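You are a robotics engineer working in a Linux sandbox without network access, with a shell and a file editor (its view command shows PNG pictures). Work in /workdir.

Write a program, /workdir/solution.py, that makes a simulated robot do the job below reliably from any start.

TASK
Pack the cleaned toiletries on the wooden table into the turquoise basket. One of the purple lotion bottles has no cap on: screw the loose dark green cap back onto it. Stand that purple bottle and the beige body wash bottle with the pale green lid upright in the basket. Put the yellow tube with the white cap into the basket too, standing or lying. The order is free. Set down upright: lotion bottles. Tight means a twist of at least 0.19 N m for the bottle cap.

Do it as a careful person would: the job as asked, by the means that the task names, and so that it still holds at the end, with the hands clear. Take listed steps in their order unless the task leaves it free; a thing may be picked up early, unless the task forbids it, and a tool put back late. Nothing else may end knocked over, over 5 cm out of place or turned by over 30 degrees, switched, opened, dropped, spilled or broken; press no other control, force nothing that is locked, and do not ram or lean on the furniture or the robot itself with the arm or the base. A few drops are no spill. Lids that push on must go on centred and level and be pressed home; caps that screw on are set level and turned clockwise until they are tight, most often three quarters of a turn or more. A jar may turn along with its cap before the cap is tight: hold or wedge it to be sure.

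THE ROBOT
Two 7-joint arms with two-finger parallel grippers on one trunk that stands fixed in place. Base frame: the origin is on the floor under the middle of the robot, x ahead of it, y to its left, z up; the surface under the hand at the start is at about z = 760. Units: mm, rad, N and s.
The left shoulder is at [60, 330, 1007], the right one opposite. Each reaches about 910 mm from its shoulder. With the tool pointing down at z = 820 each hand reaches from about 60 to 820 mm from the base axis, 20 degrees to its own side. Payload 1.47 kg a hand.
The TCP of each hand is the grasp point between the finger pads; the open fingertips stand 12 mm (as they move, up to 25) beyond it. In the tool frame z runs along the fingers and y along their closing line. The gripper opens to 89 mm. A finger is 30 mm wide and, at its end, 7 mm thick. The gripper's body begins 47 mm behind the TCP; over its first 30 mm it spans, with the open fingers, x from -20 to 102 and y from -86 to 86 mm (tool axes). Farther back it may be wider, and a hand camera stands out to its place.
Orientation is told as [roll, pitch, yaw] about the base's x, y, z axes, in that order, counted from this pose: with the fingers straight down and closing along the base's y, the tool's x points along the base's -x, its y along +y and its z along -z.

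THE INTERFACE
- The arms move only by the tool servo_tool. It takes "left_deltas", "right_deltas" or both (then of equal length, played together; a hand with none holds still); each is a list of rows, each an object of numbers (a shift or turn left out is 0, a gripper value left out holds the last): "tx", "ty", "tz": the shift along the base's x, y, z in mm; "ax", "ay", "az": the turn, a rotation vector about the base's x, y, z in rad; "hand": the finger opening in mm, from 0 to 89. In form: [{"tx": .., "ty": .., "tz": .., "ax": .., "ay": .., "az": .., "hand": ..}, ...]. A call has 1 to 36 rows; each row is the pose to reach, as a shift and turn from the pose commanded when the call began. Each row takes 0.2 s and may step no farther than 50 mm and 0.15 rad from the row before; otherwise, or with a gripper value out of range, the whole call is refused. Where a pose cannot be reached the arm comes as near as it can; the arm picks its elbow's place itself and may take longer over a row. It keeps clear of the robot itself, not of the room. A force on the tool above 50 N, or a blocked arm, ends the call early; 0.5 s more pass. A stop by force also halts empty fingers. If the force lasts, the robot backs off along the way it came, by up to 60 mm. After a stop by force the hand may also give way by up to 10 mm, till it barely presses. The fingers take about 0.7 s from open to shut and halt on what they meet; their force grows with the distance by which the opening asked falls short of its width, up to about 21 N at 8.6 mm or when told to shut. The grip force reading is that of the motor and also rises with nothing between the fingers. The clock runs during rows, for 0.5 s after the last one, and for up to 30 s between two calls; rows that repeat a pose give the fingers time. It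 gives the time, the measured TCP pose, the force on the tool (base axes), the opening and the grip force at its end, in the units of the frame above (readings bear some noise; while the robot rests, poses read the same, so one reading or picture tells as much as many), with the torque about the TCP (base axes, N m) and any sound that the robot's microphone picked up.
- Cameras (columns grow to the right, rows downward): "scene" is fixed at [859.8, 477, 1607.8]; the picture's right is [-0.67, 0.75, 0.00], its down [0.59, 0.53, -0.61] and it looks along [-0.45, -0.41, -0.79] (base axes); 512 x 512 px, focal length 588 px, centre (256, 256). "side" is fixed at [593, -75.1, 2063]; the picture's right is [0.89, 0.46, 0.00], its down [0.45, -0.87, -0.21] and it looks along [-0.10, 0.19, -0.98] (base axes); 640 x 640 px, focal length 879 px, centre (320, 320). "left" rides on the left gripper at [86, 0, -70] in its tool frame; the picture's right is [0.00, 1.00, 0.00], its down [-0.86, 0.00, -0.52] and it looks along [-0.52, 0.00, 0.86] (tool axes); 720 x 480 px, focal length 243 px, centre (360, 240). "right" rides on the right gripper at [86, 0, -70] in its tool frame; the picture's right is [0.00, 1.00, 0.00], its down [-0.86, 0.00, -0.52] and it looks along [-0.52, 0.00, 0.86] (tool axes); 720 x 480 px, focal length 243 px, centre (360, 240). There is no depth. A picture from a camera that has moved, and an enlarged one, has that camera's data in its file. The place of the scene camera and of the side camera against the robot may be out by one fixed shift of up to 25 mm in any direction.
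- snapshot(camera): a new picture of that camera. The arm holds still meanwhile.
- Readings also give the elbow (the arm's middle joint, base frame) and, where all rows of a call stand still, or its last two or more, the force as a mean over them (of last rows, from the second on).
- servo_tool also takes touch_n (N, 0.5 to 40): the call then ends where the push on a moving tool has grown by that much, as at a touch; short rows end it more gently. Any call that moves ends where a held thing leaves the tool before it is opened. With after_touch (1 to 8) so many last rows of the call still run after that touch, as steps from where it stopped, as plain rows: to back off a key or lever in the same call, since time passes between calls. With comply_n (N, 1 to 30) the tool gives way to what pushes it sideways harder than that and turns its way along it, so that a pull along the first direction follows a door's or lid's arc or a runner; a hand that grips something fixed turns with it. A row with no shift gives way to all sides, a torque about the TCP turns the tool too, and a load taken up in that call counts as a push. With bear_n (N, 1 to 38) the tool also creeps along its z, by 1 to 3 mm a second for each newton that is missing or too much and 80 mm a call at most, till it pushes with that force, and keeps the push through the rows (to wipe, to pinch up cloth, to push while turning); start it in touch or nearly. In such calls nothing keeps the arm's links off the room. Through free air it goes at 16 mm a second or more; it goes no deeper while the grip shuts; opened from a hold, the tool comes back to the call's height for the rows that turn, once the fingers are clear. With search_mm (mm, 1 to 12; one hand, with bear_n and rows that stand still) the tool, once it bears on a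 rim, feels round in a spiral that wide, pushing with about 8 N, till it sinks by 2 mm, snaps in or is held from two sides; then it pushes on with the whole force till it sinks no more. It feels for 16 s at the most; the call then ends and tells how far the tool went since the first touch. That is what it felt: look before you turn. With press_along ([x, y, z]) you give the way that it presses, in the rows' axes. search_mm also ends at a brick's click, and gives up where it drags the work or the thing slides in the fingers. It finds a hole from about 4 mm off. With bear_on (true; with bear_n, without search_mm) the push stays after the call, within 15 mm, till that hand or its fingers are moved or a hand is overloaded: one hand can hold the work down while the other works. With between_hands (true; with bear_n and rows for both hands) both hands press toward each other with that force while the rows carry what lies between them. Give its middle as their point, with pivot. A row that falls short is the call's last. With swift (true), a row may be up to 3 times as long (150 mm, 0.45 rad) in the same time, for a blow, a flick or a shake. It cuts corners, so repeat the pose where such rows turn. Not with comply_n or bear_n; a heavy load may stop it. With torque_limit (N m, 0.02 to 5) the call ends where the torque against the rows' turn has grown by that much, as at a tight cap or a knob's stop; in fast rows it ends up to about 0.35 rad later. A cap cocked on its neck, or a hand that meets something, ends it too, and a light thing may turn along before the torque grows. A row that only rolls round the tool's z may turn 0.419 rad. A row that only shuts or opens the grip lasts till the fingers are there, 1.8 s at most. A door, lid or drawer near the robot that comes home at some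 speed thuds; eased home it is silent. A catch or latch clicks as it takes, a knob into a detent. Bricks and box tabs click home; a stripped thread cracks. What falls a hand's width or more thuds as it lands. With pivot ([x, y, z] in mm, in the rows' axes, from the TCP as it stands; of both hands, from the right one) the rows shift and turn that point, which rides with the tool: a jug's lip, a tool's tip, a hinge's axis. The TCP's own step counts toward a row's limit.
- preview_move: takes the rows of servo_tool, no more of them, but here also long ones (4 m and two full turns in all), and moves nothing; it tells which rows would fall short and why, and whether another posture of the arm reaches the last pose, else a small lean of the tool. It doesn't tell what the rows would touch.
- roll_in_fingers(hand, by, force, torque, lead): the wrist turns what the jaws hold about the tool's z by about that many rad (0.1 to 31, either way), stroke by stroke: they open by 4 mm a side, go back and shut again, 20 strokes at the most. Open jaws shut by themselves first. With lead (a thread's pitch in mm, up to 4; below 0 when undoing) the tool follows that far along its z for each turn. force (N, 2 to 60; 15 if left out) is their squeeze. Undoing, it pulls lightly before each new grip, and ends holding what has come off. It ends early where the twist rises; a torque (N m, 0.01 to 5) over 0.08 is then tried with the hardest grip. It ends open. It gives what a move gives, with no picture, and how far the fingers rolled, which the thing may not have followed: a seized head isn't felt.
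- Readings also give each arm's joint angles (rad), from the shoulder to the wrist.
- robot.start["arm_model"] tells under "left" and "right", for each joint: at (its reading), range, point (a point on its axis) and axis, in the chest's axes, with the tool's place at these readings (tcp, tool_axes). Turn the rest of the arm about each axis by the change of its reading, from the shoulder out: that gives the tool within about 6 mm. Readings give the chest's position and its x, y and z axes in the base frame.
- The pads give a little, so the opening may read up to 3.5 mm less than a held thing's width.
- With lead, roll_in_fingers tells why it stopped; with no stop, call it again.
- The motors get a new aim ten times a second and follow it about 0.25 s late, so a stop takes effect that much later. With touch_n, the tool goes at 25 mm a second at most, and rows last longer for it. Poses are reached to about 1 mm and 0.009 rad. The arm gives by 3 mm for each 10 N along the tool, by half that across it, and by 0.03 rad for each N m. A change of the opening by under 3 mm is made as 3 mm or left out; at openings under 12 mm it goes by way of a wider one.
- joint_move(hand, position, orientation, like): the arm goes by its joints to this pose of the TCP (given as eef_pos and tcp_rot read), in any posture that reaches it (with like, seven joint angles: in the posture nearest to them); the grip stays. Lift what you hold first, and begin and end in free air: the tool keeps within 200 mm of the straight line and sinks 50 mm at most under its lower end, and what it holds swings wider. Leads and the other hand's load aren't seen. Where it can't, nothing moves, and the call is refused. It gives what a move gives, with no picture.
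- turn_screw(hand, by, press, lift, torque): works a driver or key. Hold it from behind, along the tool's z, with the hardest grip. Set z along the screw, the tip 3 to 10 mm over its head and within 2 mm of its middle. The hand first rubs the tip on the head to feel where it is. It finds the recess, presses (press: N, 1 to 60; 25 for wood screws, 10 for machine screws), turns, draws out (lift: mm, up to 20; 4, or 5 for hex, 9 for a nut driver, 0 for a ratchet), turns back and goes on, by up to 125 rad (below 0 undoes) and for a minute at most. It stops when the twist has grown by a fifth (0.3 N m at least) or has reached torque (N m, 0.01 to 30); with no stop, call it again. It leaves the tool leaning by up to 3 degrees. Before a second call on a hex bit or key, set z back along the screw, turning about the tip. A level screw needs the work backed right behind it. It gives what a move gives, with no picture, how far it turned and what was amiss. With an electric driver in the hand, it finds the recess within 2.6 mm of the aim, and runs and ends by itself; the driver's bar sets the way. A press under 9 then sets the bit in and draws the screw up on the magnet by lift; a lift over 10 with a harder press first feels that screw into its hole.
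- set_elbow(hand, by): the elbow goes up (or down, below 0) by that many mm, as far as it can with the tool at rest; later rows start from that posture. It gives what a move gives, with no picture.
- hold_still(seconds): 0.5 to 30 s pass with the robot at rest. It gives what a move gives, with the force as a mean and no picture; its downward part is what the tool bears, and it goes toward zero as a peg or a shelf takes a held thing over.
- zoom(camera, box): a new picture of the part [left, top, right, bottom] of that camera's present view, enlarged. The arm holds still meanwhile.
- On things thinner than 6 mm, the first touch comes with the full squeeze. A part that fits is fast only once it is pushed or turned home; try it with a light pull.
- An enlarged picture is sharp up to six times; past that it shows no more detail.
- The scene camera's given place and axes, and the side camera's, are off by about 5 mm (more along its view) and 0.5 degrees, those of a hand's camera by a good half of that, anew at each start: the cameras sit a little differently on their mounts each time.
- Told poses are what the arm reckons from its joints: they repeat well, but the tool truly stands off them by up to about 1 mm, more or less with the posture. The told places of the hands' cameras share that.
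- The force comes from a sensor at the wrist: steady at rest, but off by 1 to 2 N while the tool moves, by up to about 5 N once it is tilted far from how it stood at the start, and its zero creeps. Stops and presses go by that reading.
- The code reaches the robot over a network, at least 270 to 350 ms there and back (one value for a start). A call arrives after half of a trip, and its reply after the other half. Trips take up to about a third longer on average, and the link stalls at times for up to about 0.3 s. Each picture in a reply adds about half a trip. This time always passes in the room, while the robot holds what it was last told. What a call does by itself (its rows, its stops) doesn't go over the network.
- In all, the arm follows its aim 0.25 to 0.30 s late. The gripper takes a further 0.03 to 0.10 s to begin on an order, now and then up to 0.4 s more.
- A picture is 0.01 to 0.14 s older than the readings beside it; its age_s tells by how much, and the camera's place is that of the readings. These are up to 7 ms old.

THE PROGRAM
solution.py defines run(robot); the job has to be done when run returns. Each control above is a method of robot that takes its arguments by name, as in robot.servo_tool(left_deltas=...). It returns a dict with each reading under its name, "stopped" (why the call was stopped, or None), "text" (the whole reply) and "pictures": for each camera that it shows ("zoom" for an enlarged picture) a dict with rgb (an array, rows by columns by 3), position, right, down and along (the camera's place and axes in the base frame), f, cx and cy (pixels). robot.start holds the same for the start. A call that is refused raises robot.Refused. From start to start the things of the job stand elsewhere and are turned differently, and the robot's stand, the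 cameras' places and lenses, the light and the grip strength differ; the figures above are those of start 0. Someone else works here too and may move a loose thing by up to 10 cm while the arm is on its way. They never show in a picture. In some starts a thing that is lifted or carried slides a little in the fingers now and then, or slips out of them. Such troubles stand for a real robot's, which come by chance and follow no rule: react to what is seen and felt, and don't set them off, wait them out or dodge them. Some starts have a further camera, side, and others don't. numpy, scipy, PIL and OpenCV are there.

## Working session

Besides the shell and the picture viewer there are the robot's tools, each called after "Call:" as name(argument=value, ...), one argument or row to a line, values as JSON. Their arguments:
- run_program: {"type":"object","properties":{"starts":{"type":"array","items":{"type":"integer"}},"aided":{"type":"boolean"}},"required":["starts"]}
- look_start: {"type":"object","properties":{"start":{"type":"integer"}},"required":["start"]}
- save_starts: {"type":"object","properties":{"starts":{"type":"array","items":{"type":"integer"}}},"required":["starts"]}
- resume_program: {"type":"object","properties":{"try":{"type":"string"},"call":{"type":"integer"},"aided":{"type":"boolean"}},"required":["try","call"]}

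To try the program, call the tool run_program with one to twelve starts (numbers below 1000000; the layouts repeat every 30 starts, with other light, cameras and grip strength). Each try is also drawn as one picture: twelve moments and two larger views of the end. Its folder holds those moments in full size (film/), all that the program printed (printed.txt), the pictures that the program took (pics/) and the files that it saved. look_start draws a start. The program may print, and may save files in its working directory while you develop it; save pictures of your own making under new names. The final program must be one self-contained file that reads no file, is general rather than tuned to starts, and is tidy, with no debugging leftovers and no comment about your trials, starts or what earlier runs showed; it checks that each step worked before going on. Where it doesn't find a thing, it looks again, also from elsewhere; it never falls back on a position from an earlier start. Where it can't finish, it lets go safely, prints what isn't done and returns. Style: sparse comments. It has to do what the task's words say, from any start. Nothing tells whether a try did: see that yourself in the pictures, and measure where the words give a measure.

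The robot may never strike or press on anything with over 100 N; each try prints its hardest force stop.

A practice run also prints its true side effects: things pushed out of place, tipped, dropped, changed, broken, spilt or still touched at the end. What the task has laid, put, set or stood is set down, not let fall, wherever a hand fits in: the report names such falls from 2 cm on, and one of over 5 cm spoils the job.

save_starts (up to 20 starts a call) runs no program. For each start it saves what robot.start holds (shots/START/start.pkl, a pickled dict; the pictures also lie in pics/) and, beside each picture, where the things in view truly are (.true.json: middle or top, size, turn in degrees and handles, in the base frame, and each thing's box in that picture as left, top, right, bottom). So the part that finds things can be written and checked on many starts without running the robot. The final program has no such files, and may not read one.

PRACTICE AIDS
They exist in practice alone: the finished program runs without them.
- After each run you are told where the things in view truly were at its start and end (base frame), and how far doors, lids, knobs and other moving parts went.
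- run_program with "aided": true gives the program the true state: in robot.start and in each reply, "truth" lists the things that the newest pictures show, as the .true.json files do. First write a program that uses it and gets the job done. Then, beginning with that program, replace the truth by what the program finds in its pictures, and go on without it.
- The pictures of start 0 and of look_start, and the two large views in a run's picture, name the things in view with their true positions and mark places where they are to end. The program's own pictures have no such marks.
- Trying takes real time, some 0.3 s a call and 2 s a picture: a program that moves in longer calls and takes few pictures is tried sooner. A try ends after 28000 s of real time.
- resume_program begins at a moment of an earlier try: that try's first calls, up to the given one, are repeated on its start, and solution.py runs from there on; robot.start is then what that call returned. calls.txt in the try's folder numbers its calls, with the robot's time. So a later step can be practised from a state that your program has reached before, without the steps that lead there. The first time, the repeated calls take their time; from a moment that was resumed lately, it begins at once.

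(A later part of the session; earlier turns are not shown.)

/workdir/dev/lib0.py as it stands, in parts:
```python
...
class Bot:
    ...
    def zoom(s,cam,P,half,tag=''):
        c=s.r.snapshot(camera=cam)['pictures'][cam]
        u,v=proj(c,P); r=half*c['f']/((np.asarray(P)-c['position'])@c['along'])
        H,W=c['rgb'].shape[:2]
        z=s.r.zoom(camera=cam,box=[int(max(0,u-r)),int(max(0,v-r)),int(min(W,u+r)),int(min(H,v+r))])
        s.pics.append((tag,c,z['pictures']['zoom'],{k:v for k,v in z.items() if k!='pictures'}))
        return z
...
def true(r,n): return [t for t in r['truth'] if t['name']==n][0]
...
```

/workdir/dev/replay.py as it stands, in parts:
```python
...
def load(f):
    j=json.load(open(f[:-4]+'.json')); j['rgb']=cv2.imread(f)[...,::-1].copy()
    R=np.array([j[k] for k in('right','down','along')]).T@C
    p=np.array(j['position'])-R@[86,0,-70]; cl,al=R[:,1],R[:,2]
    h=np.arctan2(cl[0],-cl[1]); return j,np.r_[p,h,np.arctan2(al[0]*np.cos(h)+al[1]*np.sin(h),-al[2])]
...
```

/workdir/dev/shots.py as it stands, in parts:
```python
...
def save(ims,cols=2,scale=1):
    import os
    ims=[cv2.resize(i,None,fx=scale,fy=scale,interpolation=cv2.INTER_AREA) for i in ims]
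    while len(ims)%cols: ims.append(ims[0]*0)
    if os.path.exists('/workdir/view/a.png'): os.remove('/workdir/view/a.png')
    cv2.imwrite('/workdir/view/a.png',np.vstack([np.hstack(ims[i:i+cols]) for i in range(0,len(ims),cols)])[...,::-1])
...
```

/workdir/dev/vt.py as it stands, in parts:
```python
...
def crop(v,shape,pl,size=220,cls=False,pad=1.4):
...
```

View /workdir/view/a.png

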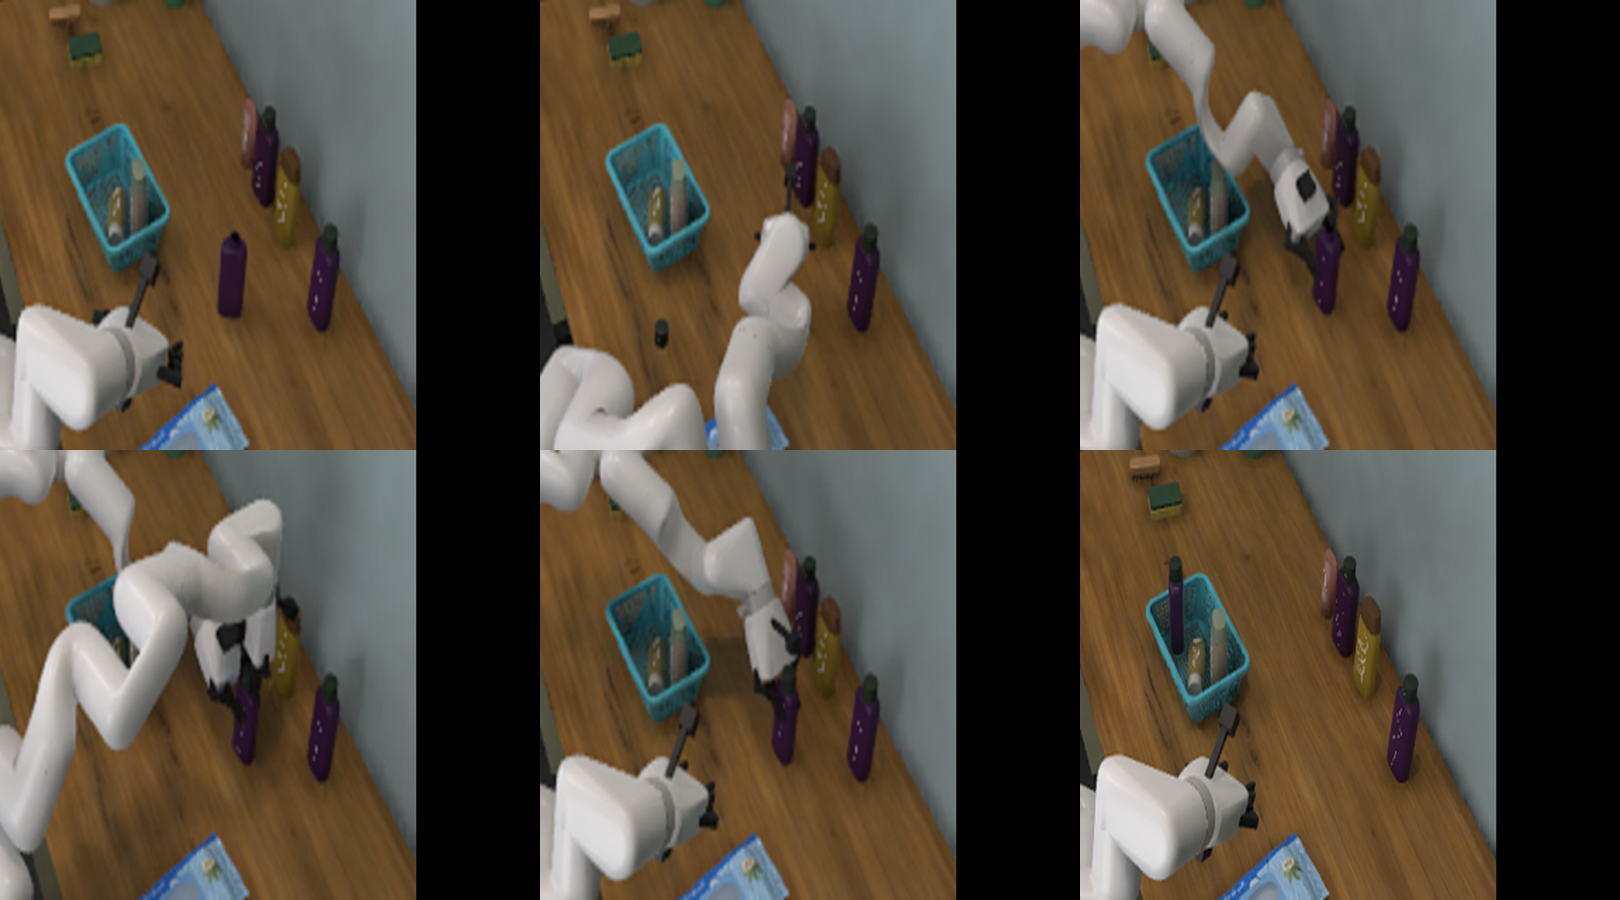

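```bash
cd /workdir && python - <<'E'
import glob,json,collections
c=collections.Counter()
for f in glob.glob('shots/*/pics/*.true.json'):
    d=json.load(open(f))
    for t in (d if isinstance(d,list) else d.get('things',d)):
        c[t['name'] if isinstance(t,dict) else t]+=1
print(c)
E
grep -rli "plum" /workdir --include=*.txt --include=*.json --include=*.md --include=*.log --include=*.py 2>/dev/null | head; cat dev/hook.py
```

```text
Counter({'slim lotion bottle': 160, 'basket': 160, 'body wash bottle': 160, 'sun lotion tube': 160, 'plastic basket': 160, 'body wash bottle lid': 156, 'bottle cap': 144, 'wipes pack flap': 88, 'wet wipe': 80, 'wipes pack': 80, 'tube cap': 20, 'sponge': 4, 'nail brush': 4, 'shampoo bottle lid': 4, 'tall lotion bottle': 4})
# ---- development hook
import pickle as _pk, time as _tm, traceback as _tb
_run = run
ONLY = ()
FAKE = 0
DOUBT = 1
DRILL = 1
def run(robot):
    log = open('log.txt', 'w'); shots = []; T = {}; inhand = {}; st = dict(t=0, n=0)
    SHORT = {'slim lotion bottle': 'bottle', 'body wash bottle': 'wash', 'sun lotion tube': 'tube', 'plastic basket': 'basket', 'bottle cap': 'cap'}
    def say(*a): print(*a, file=log, flush=True)
    def note(r):
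        for t in r.get('truth', []):
            n = SHORT.get(t['name'])
            if not n or 'centre' not in t: continue
            if n == 'cap' and t['centre'][2] > 880 and t['centre'][0] > T.get('farx', 9e9) - 30 : continue
            v = (*t['centre'], t['yaw'], t['tilt'])
            if n == 'cap' and 'cap' not in T and t['centre'][2] > 800: continue
            if n == 'cap' and 'cap' not in T: T['farx'] = t['centre'][0] + 440
            if n not in T or max(abs(a - b) for a, b in zip(v, T[n])) > 1.5: say('      T', n, *('%.0f' % x for x in v))
            T[n] = v
    note(robot.start)
    _call = Arms.call
    def call(self, control, **a):
        try: r = _call(self, control, **a)
        except Trouble as e: say('REFUSED', control, e); raise
        st['n'] += 1; st['t'] = r.get('time_s', st['t'])
        h = a.get('hand') or a.get('camera') or ('left' if 'left_deltas' in a else 'right')
        if control == 'snapshot':
            p = dict(r['pictures'][h]); p['rgb'] = cv2.imencode('.png', p['rgb'])[1]
            shots.append((st['n'], h, p, {k: v for k, v in self.reading.items() if k not in ('pictures', 'truth', 'arm_model', 'left', 'right', 'scene', 'side')}, dict(T), dict(job.scene.things), dict(job.held), {k: e.offset for k, e in job.eyes.items()}))
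        elif control == 'zoom': pass
        elif control == 'preview_move':
            st['n'] -= 1
            if 'fall short' in r['text']: say('   EVENT preview', r['text'][:200])
        else:
            p = self.pose(h); extra = [l for l in r['text'].split('\n') if not l.startswith(('left_', 'right_', 'chest', 'time_s', 'stopped')) and 'joints allow' not in l]
            say(st['n'], '%.0fs' % st['t'], control[:5], h[0], {k: v for k, v in a.items() if k in ('touch_n', 'bear_n', 'by')} or '', '(%.1f %.1f %.1f %.0f %.0f)' % (*p[:3], *np.degrees(p[3:])), 'o%.1f' % self.opening(h), 'q', np.round(r[h + '_joint angles'], 2).tolist(), 'F', r[h + '_ft_force'], 'M', r[h + '_wrist_torque'], ('TOUCH' if 'changed by as much' in (r['stopped'] or '') else (r['stopped'] or '')[:200]), extra or '')
        before = dict(T); note(r)
        held = dict(job.held) if job else {}
        for n in T:
            if n != 'farx' and n in before and n not in [x[0] for x in held.values()] and not (n == 'cap' and job.tight) and np.hypot(T[n][0] - before[n][0], T[n][1] - before[n][1]) > 12: say('   EVENT', n, 'moved by %.0f %.0f' % (T[n][0] - before[n][0], T[n][1] - before[n][1]))
        seen = {SHORT.get(t['name']) for t in r.get('truth', [])}
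        for hh, (n, g) in held.items():
            if n not in T or n not in seen: continue
            loc = np.r_[(np.array(T[n][:3]) - self.pose(hh)[:3]) @ tool_axes(self.pose(hh)), T[n][4]]
            ref = inhand.setdefault((hh, n, id(g.take)), [loc, loc])
            if abs(loc - ref[1])[:3].max() > 2.5 or abs(loc - ref[1])[3] > 3: say('   SLIDE', n, np.round(loc - ref[0], 1)); ref[1] = loc
        if not held: inhand.clear()
        if control == 'snapshot': shots[-1][4].update(T)
        return r
    Arms.call = call
    def wrap_(cls, name, show):
        f = getattr(cls, name)
        def g(self, *a, **k):
            t = _tm.process_time(); r = f(self, *a, **k); s = show(self, a, r)
            if s: say('  >', name, s, '[%.1fs]' % (_tm.process_time() - t))
            return r
        setattr(cls, name, g)
    def th(n, t):
        e = ''
        if n in T: e = ' e(%.1f %.1f %.0f)' % (t.place[0] - T[n][0], t.place[1] - T[n][1], np.degrees(wrap(t.place[3] - rad(T[n][3] - 90 * (n == 'tube')), np.pi)) * (n != 'cap'))
        return '%s(%.0f %.0f %.0f)%s' % (t.kind, *t.place[:2], np.degrees(wrap(t.place[3])), e)
    def pl(s, a, p):
        if p is None: return a[0] + ' none (%d picks %d places)' % (len(a[1]), len(a[2]))
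        g = p.pick.grasp
        return '%s %s%s c%.0f/%.0f x%.0f z%.0f h%.0f t%.0f o%.0f ->(%.0f,%.0f,%.0f) lift%.0f' % (a[0], p.pick.hand[0], '' if g.firm else ' pull' if g.width else ' push', p.pick.cost, p.cost, g.take[0], g.take[2], np.degrees(g.take[3]), np.degrees(g.take[4]), g.opening, *p.place[:2], np.degrees(wrap(p.place[3])), p.path[:, 2].max() - p.pick.pose[2])
    wrap_(Job, 'survey', lambda s, a, r: ' '.join(th(n, t) for n, t in s.scene.things.items()) + ' off %s' % [np.round(e.offset, 1).tolist() for e in s.eyes.values()])
    wrap_(Job, 'observe', lambda s, a, r: '#%d %s ' % (st['n'], 'MOVED' if r else '') + ' '.join(th(n, t) for n, t in s.scene.things.items() if n in a or r))
    wrap_(Job, 'inspect', lambda s, a, r: ' '.join(th(n, t) for n, t in s.scene.things.items()))
    plans = []
    _stance = cap_stance
    def stance(views, place):
        k, p = _stance(views, place)
        sc = [max(overlap(views, SHAPES[kk], refine(views, SHAPES[kk], np.r_[place[:3], y], 4)) for y in ys) for kk, ys in (('cap', [0]), ('cap lying', rad([0, 45, 90, 135])))]
        say('  > stance', k, p[:2].round(1), np.degrees(wrap(p[3])).round(), 'lying/standing %.3f' % (sc[1] / sc[0]), 'dark', [round(float(hollowness(views, p, m, n)), 2) for m, n in ([((0, 0, 30), (0, 0, 1))] if k != 'cap lying' else [((15 * w, 0, 16), (w, 0, 0)) for w in (1, -1)])], 'T', T.get('cap'))
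        exams.append(([dict(b=v.brightness.astype(np.float16), u=v.usable, told=v.told, axes=v.axes, focal=v.focal, centre=v.centre, off=v.eye.offset) for v in views], k, p, T.get('cap')))
        _pk.dump(exams, open('exams.pkl', 'wb'))
        if DRILL and len(exams) == 1: k = 'cap upturned'; say('   EVENT drill: lay it')
        if DRILL and len(exams) == 2 and k == 'cap lying': p = p + [0, 0, 0, np.pi]; say('   EVENT drill: wrong end')
        return k, p
    exams = []
    if DRILL:
        _staging = Job.staging; goal = robot.start['left_eef_pos'][0] * 1000 + robot.start['pictures']['left']['rgb'].astype(int).sum()
        def staging(s, name, without=()):
            places, costs = _staging(s, name, without)
            return places, costs + (name == 'cap' and len(exams) == 1) * 6 * abs(wrap(places[:, 3] - goal))
        Job.staging = staging
    globals()['cap_stance'] = stance
    if DOUBT:
        _cap = Job.cap
        Job.cap = lambda s: (s.handled.add('cap'), _cap(s))[1]
    wrap_(Scene, 'transfer', lambda s, a, p: (plans.append((st['n'], a[0], p and (p.pick.hand, p.pick.pose, p.pick.column, p.path, p.place, tuple(p.pick.grasp)))), pl(s, a, p))[1])
    wrap_(Job, 'slide', lambda s, a, r: a[1] and 'done ' + pl(s, (a[0], [], []), a[1]))
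    if ONLY:
        _left = Job.left_to_do
        Job.left_to_do = lambda s: [n for n in _left(s) if n in ONLY]
        Job.inspect = lambda s: None
    if FAKE:
        _survey = Job.survey; rng = np.random.default_rng(int(abs(robot.start['pictures']['left']['rgb'].astype(int).sum())))
        def survey(s):
            _survey(s)
            if st.get('faked'): return
            st['faked'] = 1
            for n in rng.choice(list(s.scene.things), FAKE, replace=False):
                t = s.scene.things[n]
                for _ in range(200):
                    a = rng.uniform(0, 6.3); p = t.place + np.r_[rot_z(a)[:, 0] * rng.uniform(30, 100), rng.uniform(-.4, .4)]
                    if s.scene.is_free(n, p) and (n == 'basket' or not s.scene.over_basket(p)) and p[0] < 880: break
                else: continue
                s.scene.things[n] = t._replace(place=p); s.sights[n] = []
                say('   EVENT fake', n, np.round(p - t.place, 1))
        Job.survey = survey
    _init = Job.__init__
    def init(self, r):
        nonlocal job; job = self; _init(self, r)
    job = None; Job.__init__ = init
    _ti = Trouble.__init__
    Trouble.__init__ = lambda s, m: (say('!!! TROUBLE', m), _ti(s, m))[1]
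    try: _run(robot)
    except Exception:
        say(_tb.format_exc()); print('CRASH', _tb.format_exc()[-400:])
    _pk.dump(plans, open('plans.pkl', 'wb'))
    say('END', st, 'cpu %.0f' % _tm.process_time())
    _pk.dump([(s[:5], {n: tuple(t) for n, t in s[5].items()}, {h: (n, tuple(g)) for h, (n, g) in s[6].items()}, s[7]) for s in shots], open('shots.pkl', 'wb'))
    if job and job.scene.heights is not None: np.savez_compressed('room.npz', heights=job.scene.heights, table=job.scene.table)
```

```bash
cd /workdir/runs/037_start5006 && python - <<'E'
from PIL import Image, ImageDraw
fs=['095_right','098_right','100_right','106_right','110_right','113_right','119_right','124_right','126_right']
out=Image.new('RGB',(3*540,3*360))
for k,f in enumerate(fs):
    im=Image.open(f'pics/{f}.png').convert('RGB').resize((540,360),Image.LANCZOS); ImageDraw.Draw(im).text((5,5),f,fill='yellow'); out.paste(im,(k%3*540,k//3*360))
out.save('/workdir/view/a.png')
fs=['163_left','165_left','167_left','173_left','176_left','179_left','186_left','189_left','195_left']
out=Image.new('RGB',(3*540,3*360))
for k,f in enumerate(fs):
    im=Image.open(f'pics/{f}.png').convert('RGB').resize((540,360),Image.LANCZOS); ImageDraw.Draw(im).text((5,5),f,fill='yellow'); out.paste(im,(k%3*540,k//3*360))
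out.save('/workdir/view/b.png')
E
```

```text
(no output)
```

View /workdir/view/a.png

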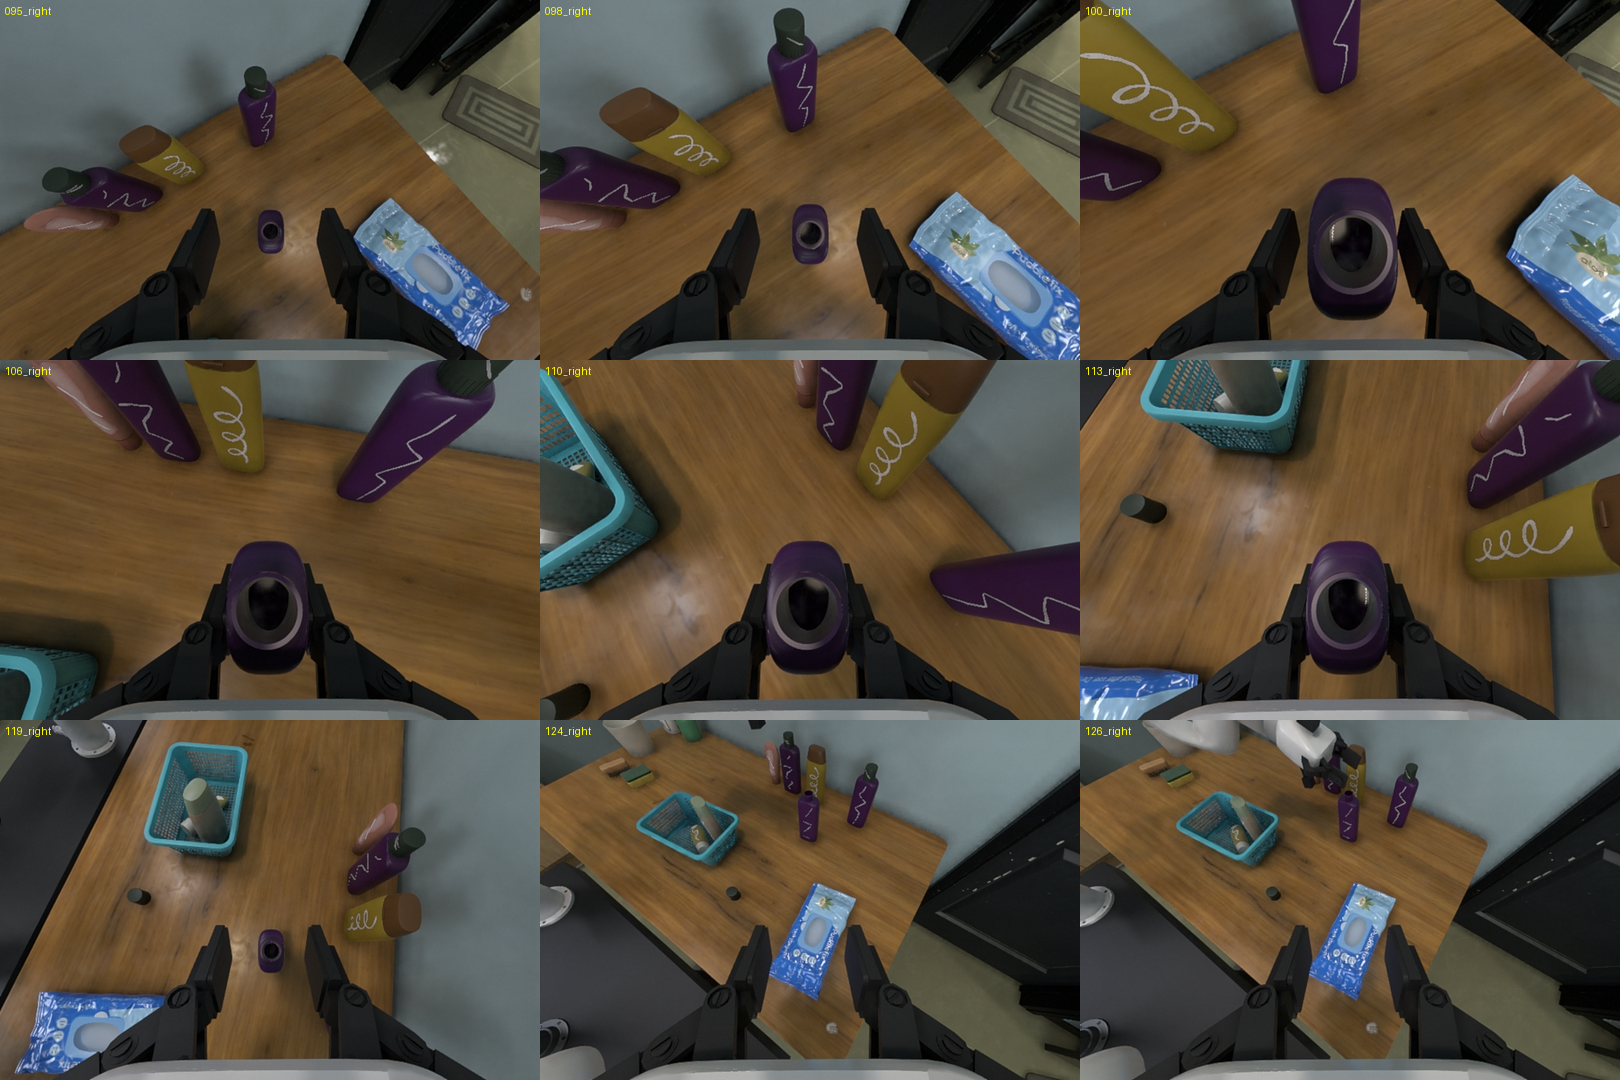

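View /workdir/view/b.png

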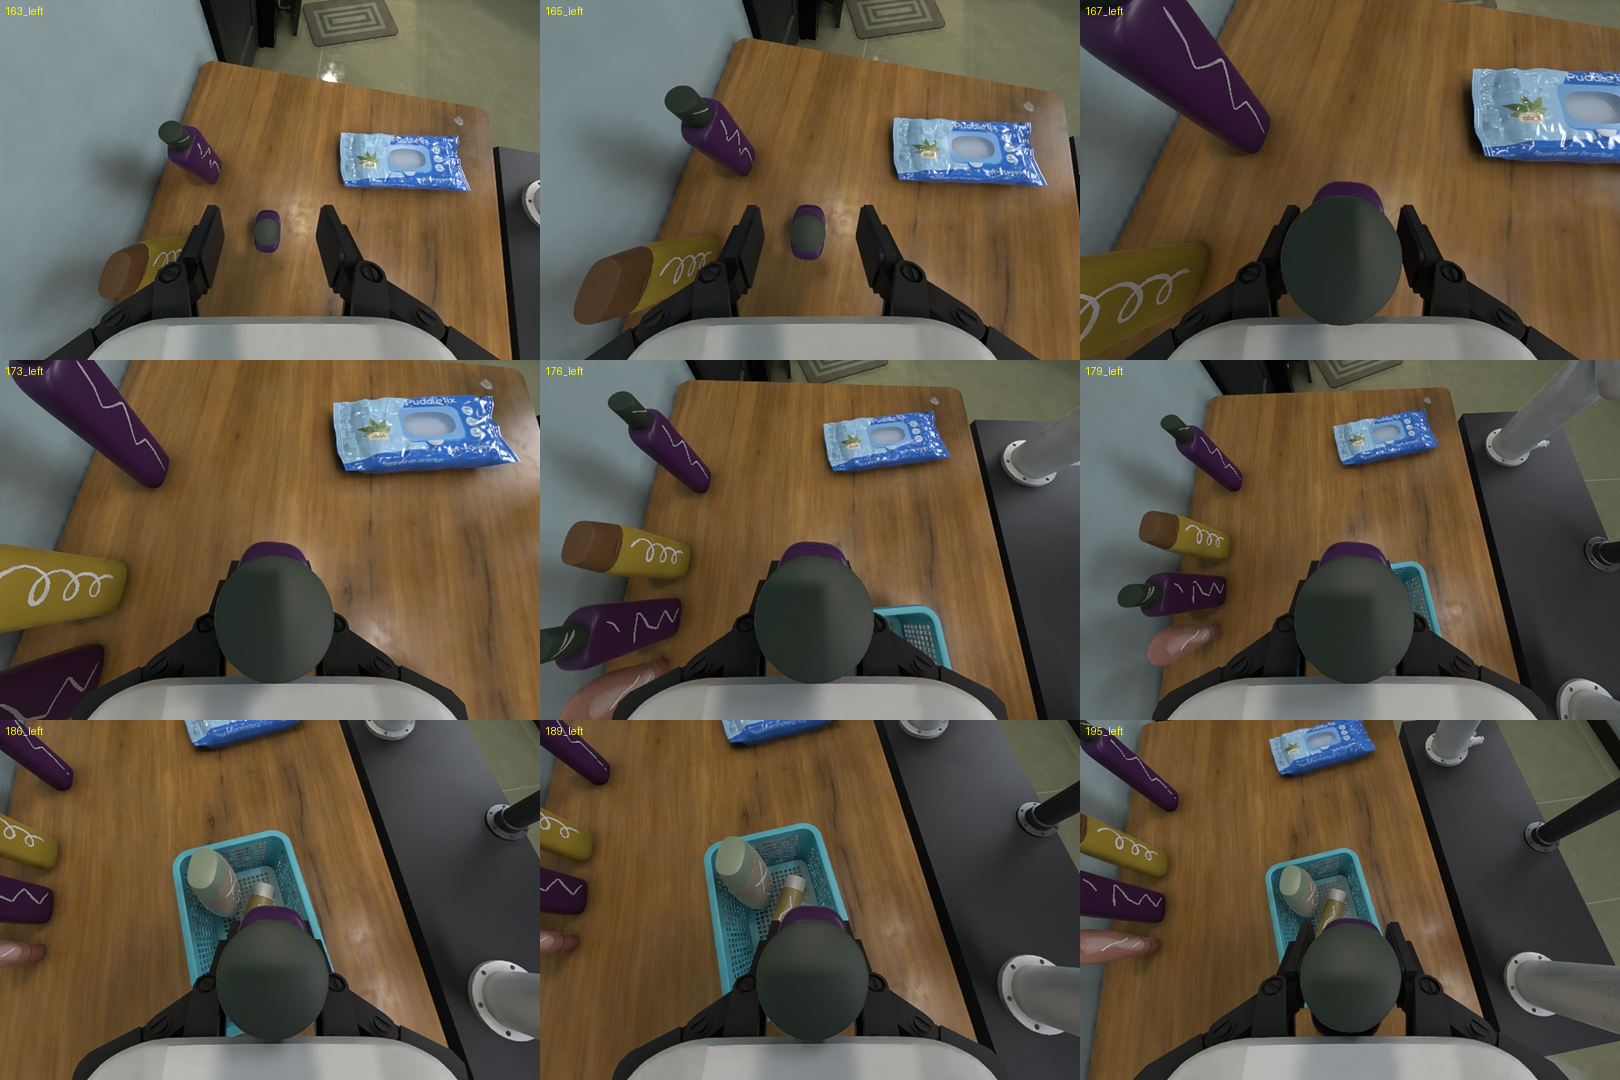

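```bash
cd /workdir/runs/037_start5006 && for f in 167 173 186 189 195 198 200 202; do python - $f <<'E'
import json,sys
d=json.load(open(f'pics/{sys.argv[1]}_left.json')); print(sys.argv[1],{k:d[k] for k in d if k in('position','along','down','right')})
E
done; python - <<'E'
from PIL import Image, ImageDraw
fs=['189_left','195_left','198_left','200_left']
out=Image.new('RGB',(2*720,2*480))
for k,f in enumerate(fs):
    im=Image.open(f'pics/{f}.png').convert('RGB'); ImageDraw.Draw(im).text((5,5),f,fill='yellow'); out.paste(im,(k%2*720,k//2*480))
out.save('/workdir/view/a.png')
E
```

```text
167 {'position': [688.5, -156.8, 981.3], 'right': [-0.9772, -0.2121, 0.0006], 'down': [-0.2061, 0.9491, -0.2379], 'along': [0.0499, -0.2326, -0.9713]}
173 {'position': [641.1, -91.9, 1015.1], 'right': [-0.9937, -0.1123, 0.0028], 'down': [-0.1098, 0.9651, -0.238], 'along': [0.0241, -0.2367, -0.9713]}
186 {'position': [452.3, 170.9, 1087.2], 'right': [-0.9871, 0.1603, 0.0007], 'down': [0.1557, 0.96, -0.2327], 'along': [-0.0379, -0.2296, -0.9726]}
189 {'position': [440.1, 189.0, 1086.9], 'right': [-0.9884, 0.152, 0.0025], 'down': [0.1469, 0.9594, -0.2408], 'along': [-0.039, -0.2377, -0.9706]}
195 {'position': [439.8, 188.7, 1160.8], 'right': [-0.9869, 0.1613, 0.0013], 'down': [0.1561, 0.9573, -0.2432], 'along': [-0.0404, -0.2399, -0.97]}
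198 {'position': [405.7, 82.2, 1179.2], 'right': [-0.4189, -0.908, 0.0013], 'down': [-0.9029, 0.4167, 0.1058], 'along': [-0.0966, 0.0432, -0.9944]}
200 {'position': [473.1, 227.3, 1179.7], 'right': [-0.4214, -0.9068, 0.0011], 'down': [-0.9011, 0.4189, 0.1117], 'along': [-0.1018, 0.0461, -0.9937]}
202 {'position': [314.7, 212.6, 1190.1], 'right': [-0.4213, -0.9069, 0.0027], 'down': [-0.881, 0.4085, -0.2387], 'along': [0.2153, -0.103, -0.9711]}
```

View /workdir/view/a.png

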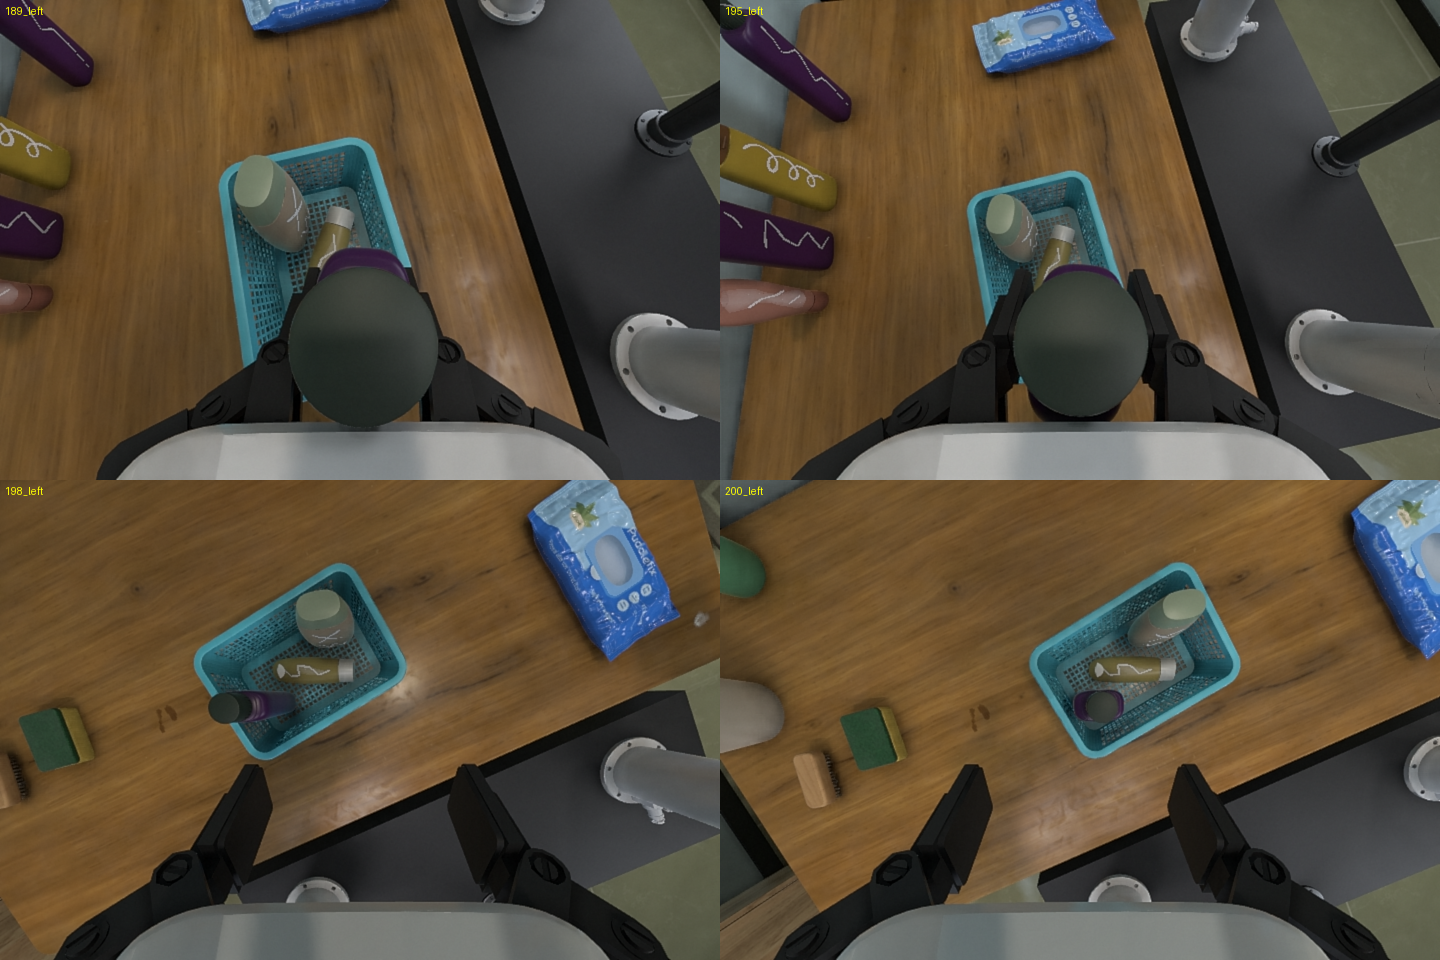

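```bash
cd /workdir && cat > solution.py <<'E'
import numpy as np
def show(tag, r):
    print(tag, {k: r[k] for k in ('left_eef_pos', 'left_tcp_rot', 'left_ft_force', 'left_wrist_torque', 'left_opening', 'left_grasp_force')}, r.get('stopped'))
    for t in r.get('truth', []):
        if t['name'] in ('slim lotion bottle', 'bottle cap'): print('   ', t['name'], t.get('centre'), t.get('yaw'), t.get('tilt'))
def run(robot):
    show('start', robot.start)
    show('snap', robot.snapshot(camera='left'))
    show('still', robot.hold_still(seconds=1))
    r = robot.servo_tool(left_deltas=[{'hand': robot.start['left_opening'] + 12}] * 2); show('open', r)
    show('snap', robot.snapshot(camera='left'))
    for k in range(5):
        r = robot.servo_tool(left_deltas=[{'tz': 6.0}, {'tz': 12.0}]); show('up', r)
        show('snap', robot.snapshot(camera='left'))
    robot.snapshot(camera='scene'); robot.snapshot(camera='right')
    r = robot.snapshot(camera='scene')
    p = r['pictures']['scene']; d = np.array(r['left_eef_pos']) - p['position']
    u = p['cx'] + p['f'] * (d @ p['right']) / (d @ p['along']); v = p['cy'] + p['f'] * (d @ p['down']) / (d @ p['along'])
    robot.zoom(camera='scene', box=[int(u - 70), int(v - 80), int(u + 70), int(v + 60)])
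E
```

```text
(no output)
```

Call:
resume_program(
  try="037_start5006",
  call=159,
  aided=true,
)

```text
start 5006: the program crashed; ended at 323 s after 1 calls; force stops 0; side effects: plum bottle is still touched; picture: runs/038_start5006/film.png
truly, at the start (base frame, mm): slim lotion bottle middle [652.0, -150.0, 840.0], turned 147.0 degrees; basket top [476.0, 137.0, 764.0], turned -84.0 degrees; body wash bottle middle [255.0, -106.0, 821.0], turned -30.0 degrees; sun lotion tube middle [741.0, 103.0, 774.0], turned 19.0 degrees; plastic basket middle [476.0, 137.0, 800.0], turned -84.0 degrees; body wash bottle lid middle [255.0, -106.0, 889.0], turned to -0.0 degrees (shut 0.0, open 150.0); bottle cap middle [390.0, -100.0, 775.0], turned -90.0 degrees; wipes pack flap middle [427.0, -353.0, 797.0], turned to -0.0 degrees (shut 0.0, open 176.0); wet wipe middle [428.0, -358.0, 783.0], its own corners [[508.0, -292.0, 783.0], [330.0, -322.0, 783.0], [337.0, -359.0, 784.0], [514.0, -329.0, 784.0]], 66% lying open; wipes pack middle [427.0, -354.0, 778.0], turned -170.0 degrees
truly, at the end (base frame, mm): slim lotion bottle middle [443.0, 198.0, 844.0], turned -103.0 degrees; basket top [476.0, 137.0, 764.0], turned -84.0 degrees; body wash bottle middle [512.0, 80.0, 824.0], turned -104.0 degrees; sun lotion tube middle [475.0, 138.0, 777.0], turned -24.0 degrees; plastic basket middle [476.0, 137.0, 800.0], turned -84.0 degrees; bottle cap middle [442.0, 197.0, 923.0], turned -138.0 degrees; body wash bottle lid middle [512.0, 80.0, 892.0], turned to -0.0 degrees (shut 0.0, open 150.0); tube cap middle [449.0, 81.0, 783.0], turned -24.0 degrees; wipes pack flap middle [427.0, -353.0, 797.0], turned to -0.0 degrees (shut 0.0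, open 176.0); wet wipe middle [428.0, -358.0, 783.0], its own corners [[508.0, -292.0, 783.0], [330.0, -322.0, 783.0], [337.0, -359.0, 784.0], [514.0, -329.0, 784.0]], 66% lying open; wipes pack middle [427.0, -354.0, 778.0], turned -170.0 degrees; sponge middle [550.0, 570.0, 776.0]; face wash tube middle [854.0, 122.0, 833.0], turned -82.0 degrees; tube cap middle [854.0, 122.0, 771.0], turned -82.0 degrees; wide lotion bottle middle [851.0, 38.0, 842.0], turned -87.0 degrees; bottle cap middle [851.0, 38.0, 924.0], turned -87.0 degrees
truly, parts that move: body wash bottle lid turns from 0 (shut) to 150 (open) degrees: -0 at the start, -0 to -0 on the way, -0 at the end; wipes pack flap turns from 0 (shut) to 176 (open) degrees: -0 at the start, -0 to -0 on the way, -0 at the end; shampoo bottle lid turns from 0 (shut) to 150 (open) degrees: -0 at the start, -0 to -0 on the way, -0 at the end
start {'left_eef_pos': [442.7, 199.7, 878.7], 'left_tcp_rot': [-0.002, 0.782, 1.407], 'left_ft_force': [0.4, 0.3, 0.1], 'left_wrist_torque': [-0.02, 0.03, -0.02], 'left_opening': 36.7, 'left_grasp_force': 26.9} stopped in row 21 (left hand): the force on the tool changed by as much as was asked; the commanded pose now lies on the row's line, as far along as the tool got
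    slim lotion bottle [443.0, 198.0, 844.0] -103.0 1
    bottle cap [442.0, 197.0, 923.0] -138.0 1
    bottle cap [851.0, 38.0, 924.0] -87.0 0
Traceback (most recent call last):
  File "solution.py", line 8, in run
    show('snap', robot.snapshot(camera='left'))
    ~~~~^^^^^^^^^^^^^^^^^^^^^^^^^^^^^^^^^^^^^^^
  File "solution.py", line 3, in show
    print(tag, {k: r[k] for k in ('left_eef_pos', 'left_tcp_rot', 'left_ft_force', 'left_wrist_torque', 'left_opening', 'left_grasp_force')}, r.get('stopped'))
                   ~^^^
KeyError: 'left_eef_pos'
```

```bash
cd /workdir && sed -i "s/{k: r\[k\] for k in (\(.*\))}, r.get/[r[k] for k in (\1) if k in r], r.get/; s/^    r = robot.snapshot(camera='scene')$/    s = robot.snapshot(camera='scene')/; s/p = r\['pictures'\]/p = s['pictures']/" solution.py && sed -i "s/if t\['name'\] in ('slim lotion bottle', 'bottle cap')/if t['name'] in ('slim lotion bottle',)/" solution.py && cat solution.py
```

```text
import numpy as np
def show(tag, r):
    print(tag, [r[k] for k in ('left_eef_pos', 'left_tcp_rot', 'left_ft_force', 'left_wrist_torque', 'left_opening', 'left_grasp_force') if k in r], r.get('stopped'))
    for t in r.get('truth', []):
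        if t['name'] in ('slim lotion bottle',): print('   ', t['name'], t.get('centre'), t.get('yaw'), t.get('tilt'))
def run(robot):
    show('start', robot.start)
    show('snap', robot.snapshot(camera='left'))
    show('still', robot.hold_still(seconds=1))
    r = robot.servo_tool(left_deltas=[{'hand': robot.start['left_opening'] + 12}] * 2); show('open', r)
    show('snap', robot.snapshot(camera='left'))
    for k in range(5):
        r = robot.servo_tool(left_deltas=[{'tz': 6.0}, {'tz': 12.0}]); show('up', r)
        show('snap', robot.snapshot(camera='left'))
    robot.snapshot(camera='scene'); robot.snapshot(camera='right')
    s = robot.snapshot(camera='scene')
    p = s['pictures']['scene']; d = np.array(r['left_eef_pos']) - p['position']
    u = p['cx'] + p['f'] * (d @ p['right']) / (d @ p['along']); v = p['cy'] + p['f'] * (d @ p['down']) / (d @ p['along'])
    robot.zoom(camera='scene', box=[int(u - 70), int(v - 80), int(u + 70), int(v + 60)])
```

Call:
resume_program(
  try="037_start5006",
  call=159,
  aided=true,
)

```text
start 5006: the program ran to its end; ended at 337 s after 18 calls; force stops 0; side effects: plum bottle was dropped, not set down; picture: runs/039_start5006/film.png
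truly, at the start (base frame, mm): slim lotion bottle middle [652.0, -150.0, 840.0], turned 147.0 degrees; basket top [476.0, 137.0, 764.0], turned -84.0 degrees; body wash bottle middle [255.0, -106.0, 821.0], turned -30.0 degrees; sun lotion tube middle [741.0, 103.0, 774.0], turned 19.0 degrees; plastic basket middle [476.0, 137.0, 800.0], turned -84.0 degrees; body wash bottle lid middle [255.0, -106.0, 889.0], turned to -0.0 degrees (shut 0.0, open 150.0); bottle cap middle [390.0, -100.0, 775.0], turned -90.0 degrees; wipes pack flap middle [427.0, -353.0, 797.0], turned to -0.0 degrees (shut 0.0, open 176.0); wet wipe middle [428.0, -358.0, 783.0], its own corners [[508.0, -292.0, 783.0], [330.0, -322.0, 783.0], [337.0, -359.0, 784.0], [514.0, -329.0, 784.0]], 66% lying open; wipes pack middle [427.0, -354.0, 778.0], turned -170.0 degrees
truly, at the end (base frame, mm): slim lotion bottle middle [448.0, 211.0, 843.0], turned -112.0 degrees; basket top [476.0, 137.0, 764.0], turned -84.0 degrees; body wash bottle middle [512.0, 80.0, 824.0], turned -104.0 degrees; sun lotion tube middle [475.0, 138.0, 777.0], turned -24.0 degrees; plastic basket middle [476.0, 137.0, 800.0], turned -84.0 degrees; bottle cap middle [448.0, 211.0, 923.0], turned -146.0 degrees; body wash bottle lid middle [512.0, 80.0, 892.0], turned to -0.0 degrees (shut 0.0, open 150.0); tube cap middle [449.0, 82.0, 783.0], turned -24.0 degrees; wipes pack flap middle [427.0, -353.0, 797.0], turned to -0.0 degrees (shut 0.0, open 176.0); wet wipe middle [428.0, -358.0, 783.0], its own corners [[508.0, -292.0, 783.0], [330.0, -322.0, 783.0], [337.0, -359.0, 784.0], [514.0, -329.0, 784.0]], 66% lying open; wipes pack middle [427.0, -354.0, 778.0], turned -170.0 degrees; sponge middle [550.0,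 570.0, 776.0]; face wash tube middle [854.0, 122.0, 833.0], turned -82.0 degrees; bottle cap middle [851.0, 38.0, 924.0], turned -87.0 degrees
truly, parts that move: body wash bottle lid turns from 0 (shut) to 150 (open) degrees: -0 at the start, -0 to -0 on the way, -0 at the end; wipes pack flap turns from 0 (shut) to 176 (open) degrees: -0 at the start, -0 to -0 on the way, -0 at the end
start [[442.7, 199.7, 878.7], [-0.002, 0.782, 1.407], [0.4, 0.3, 0.1], [-0.02, 0.03, -0.02], 36.7, 26.9] stopped in row 21 (left hand): the force on the tool changed by as much as was asked; the commanded pose now lies on the row's line, as far along as the tool got
    slim lotion bottle [443.0, 198.0, 844.0] -103.0 1
snap [] None
    slim lotion bottle [443.0, 198.0, 844.0] -103.0 1
still [[442.7, 199.7, 878.7], [-0.002, 0.782, 1.407], [0.4, 0.3, -0.1], [-0.06, 0.03, -0.01], 36.7, 26.8] None
    slim lotion bottle [443.0, 198.0, 843.0] -103.0 1
open [[442.4, 200.2, 878.9], [0.0, 0.785, 1.407], [0.2, 0.3, -0.1], [-0.05, 0.0, 0.0], 48.0, 0.1] None
    slim lotion bottle [442.0, 198.0, 843.0] -103.0 1
snap [] None
    slim lotion bottle [442.0, 198.0, 843.0] -103.0 1
up [[442.9, 199.7, 890.5], [0.0, 0.785, 1.407], [0.2, 0.4, -1.7], [-0.12, 0.04, -0.02], 48.0, 0.0] None
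    slim lotion bottle [446.0, 205.0, 850.0] -104.0 6
snap [] None
    slim lotion bottle [446.0, 205.0, 851.0] -104.0 6
up [[442.7, 200.6, 902.4], [0.0, 0.783, 1.408], [0.4, 0.3, -1.4], [-0.05, 0.04, -0.05], 48.0, 0.0] None
    slim lotion bottle [445.0, 207.0, 862.0] -104.0 6
snap [] None
    slim lotion bottle [445.0, 207.0, 862.0] -104.0 6
up [[442.3, 199.9, 914.5], [0.0, 0.786, 1.407], [0.2, 0.3, -1.5], [-0.08, 0.02, -0.01], 48.0, 0.1] None
    slim lotion bottle [445.0, 208.0, 874.0] -104.0 7
snap [] None
    slim lotion bottle [445.0, 208.0, 874.0] -104.0 7
up [[442.6, 200.2, 926.5], [0.0, 0.786, 1.407], [0.1, 0.4, -1.5], [-0.1, 0.01, -0.01], 48.0, 0.0] None
    slim lotion bottle [445.0, 209.0, 886.0] -104.0 7
snap [] None
    slim lotion bottle [445.0, 209.0, 886.0] -104.0 7
up [[442.2, 200.0, 938.1], [0.0, 0.785, 1.408], [0.2, 0.6, -1.6], [-0.11, 0.03, -0.01], 48.0, 0.1] None
    slim lotion bottle [445.0, 209.0, 898.0] -104.0 7
snap [] None
    slim lotion bottle [444.0, 210.0, 898.0] -103.0 8
```

```bash
cd /workdir/runs/039_start5006 && ls pics | grep png | tr '\n' ' ' && python - <<'E'
from PIL import Image, ImageDraw
import glob
L=sorted(glob.glob('pics/*_left.png')); Z=sorted(glob.glob('pics/*zoom*.png'))+sorted(glob.glob('pics/*_right.png'))[-1:]
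out=Image.new('RGB',(1500,1000))
for k,f in enumerate([L[-7],L[-6],L[-1]]):
    out.paste(Image.open(f).convert('RGB').crop((235,230,485,480)).resize((500,500),Image.LANCZOS),(k*500,0))
out.paste(Image.open(Z[0]).convert('RGB').resize((500,500)),(0,500))
out.paste(Image.open(Z[-1]).convert('RGB'),(520,500))
out.save('/workdir/view/a.png')
E
```

```text
194_left.png 197_left.png 199_left.png 201_left.png 203_left.png 205_left.png 208_left.png 209_scene.png 210_right.png 211_scene.png 212_zoom.png 
```

View /workdir/view/a.png

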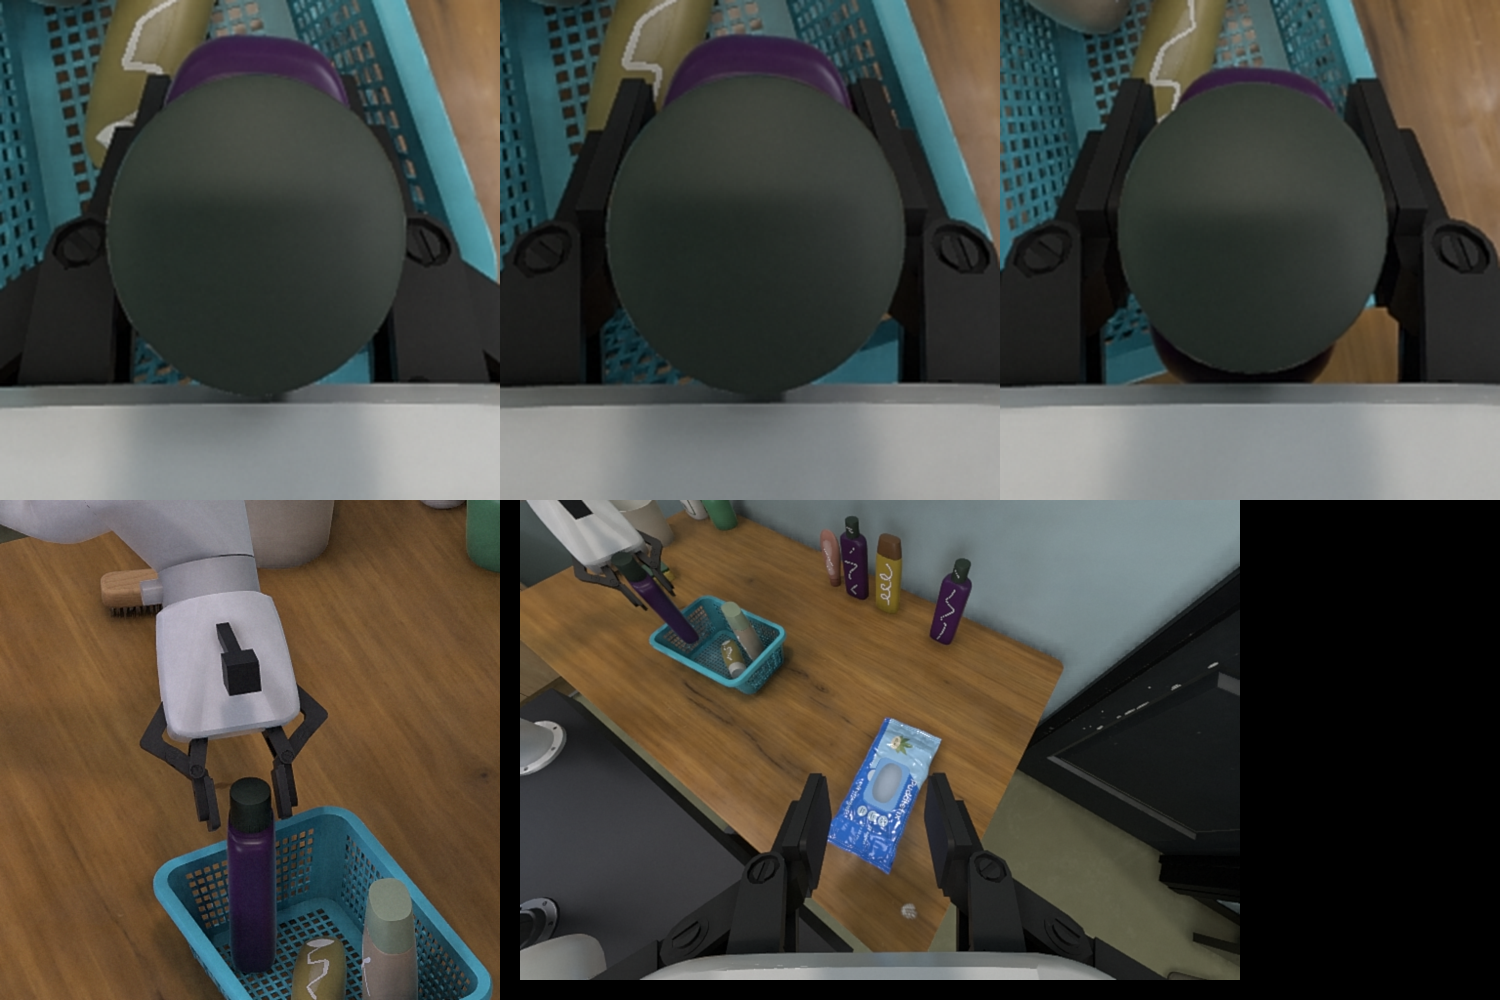

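```bash
cd /workdir && cat > solution.py <<'E'
import numpy as np
def show(tag, r):
    b = [t for t in r.get('truth', []) if t['name'] == 'slim lotion bottle']
    print(tag, [r[k] for k in ('left_eef_pos', 'left_ft_force', 'left_opening') if k in r], r.get('stopped'), [(t.get('centre'), t.get('tilt')) for t in b])
def run(robot):
    home = np.array(robot.start['left_eef_pos'])
    st = dict(p=home)
    def go(tag, to, n=2):
        d = home + to - st['p']
        r = robot.servo_tool(left_deltas=[dict(zip(('tx', 'ty', 'tz'), map(float, d * (k + 1) / n))) for k in range(n)]); st['p'] = home + to
        r['truth'] = robot.snapshot(camera='left')['truth']; show(tag, r)
    def grip(o):
        show('open %d' % o, robot.servo_tool(left_deltas=[{'hand': o}] * 2))
    back = np.array([0.16, 0.987, 0])
    for o in (63, 57, 53, 49):
        grip(o); go('up', np.array([0, 0, 16.0])); 
        if o > 50: go('down', np.zeros(3), 4)
    go('down', np.zeros(3), 4)
    go('axis', 8 * back + [0, 0, 8]); go('up', 8 * back + [0, 0, 25])
E
```

```text
(no output)
```

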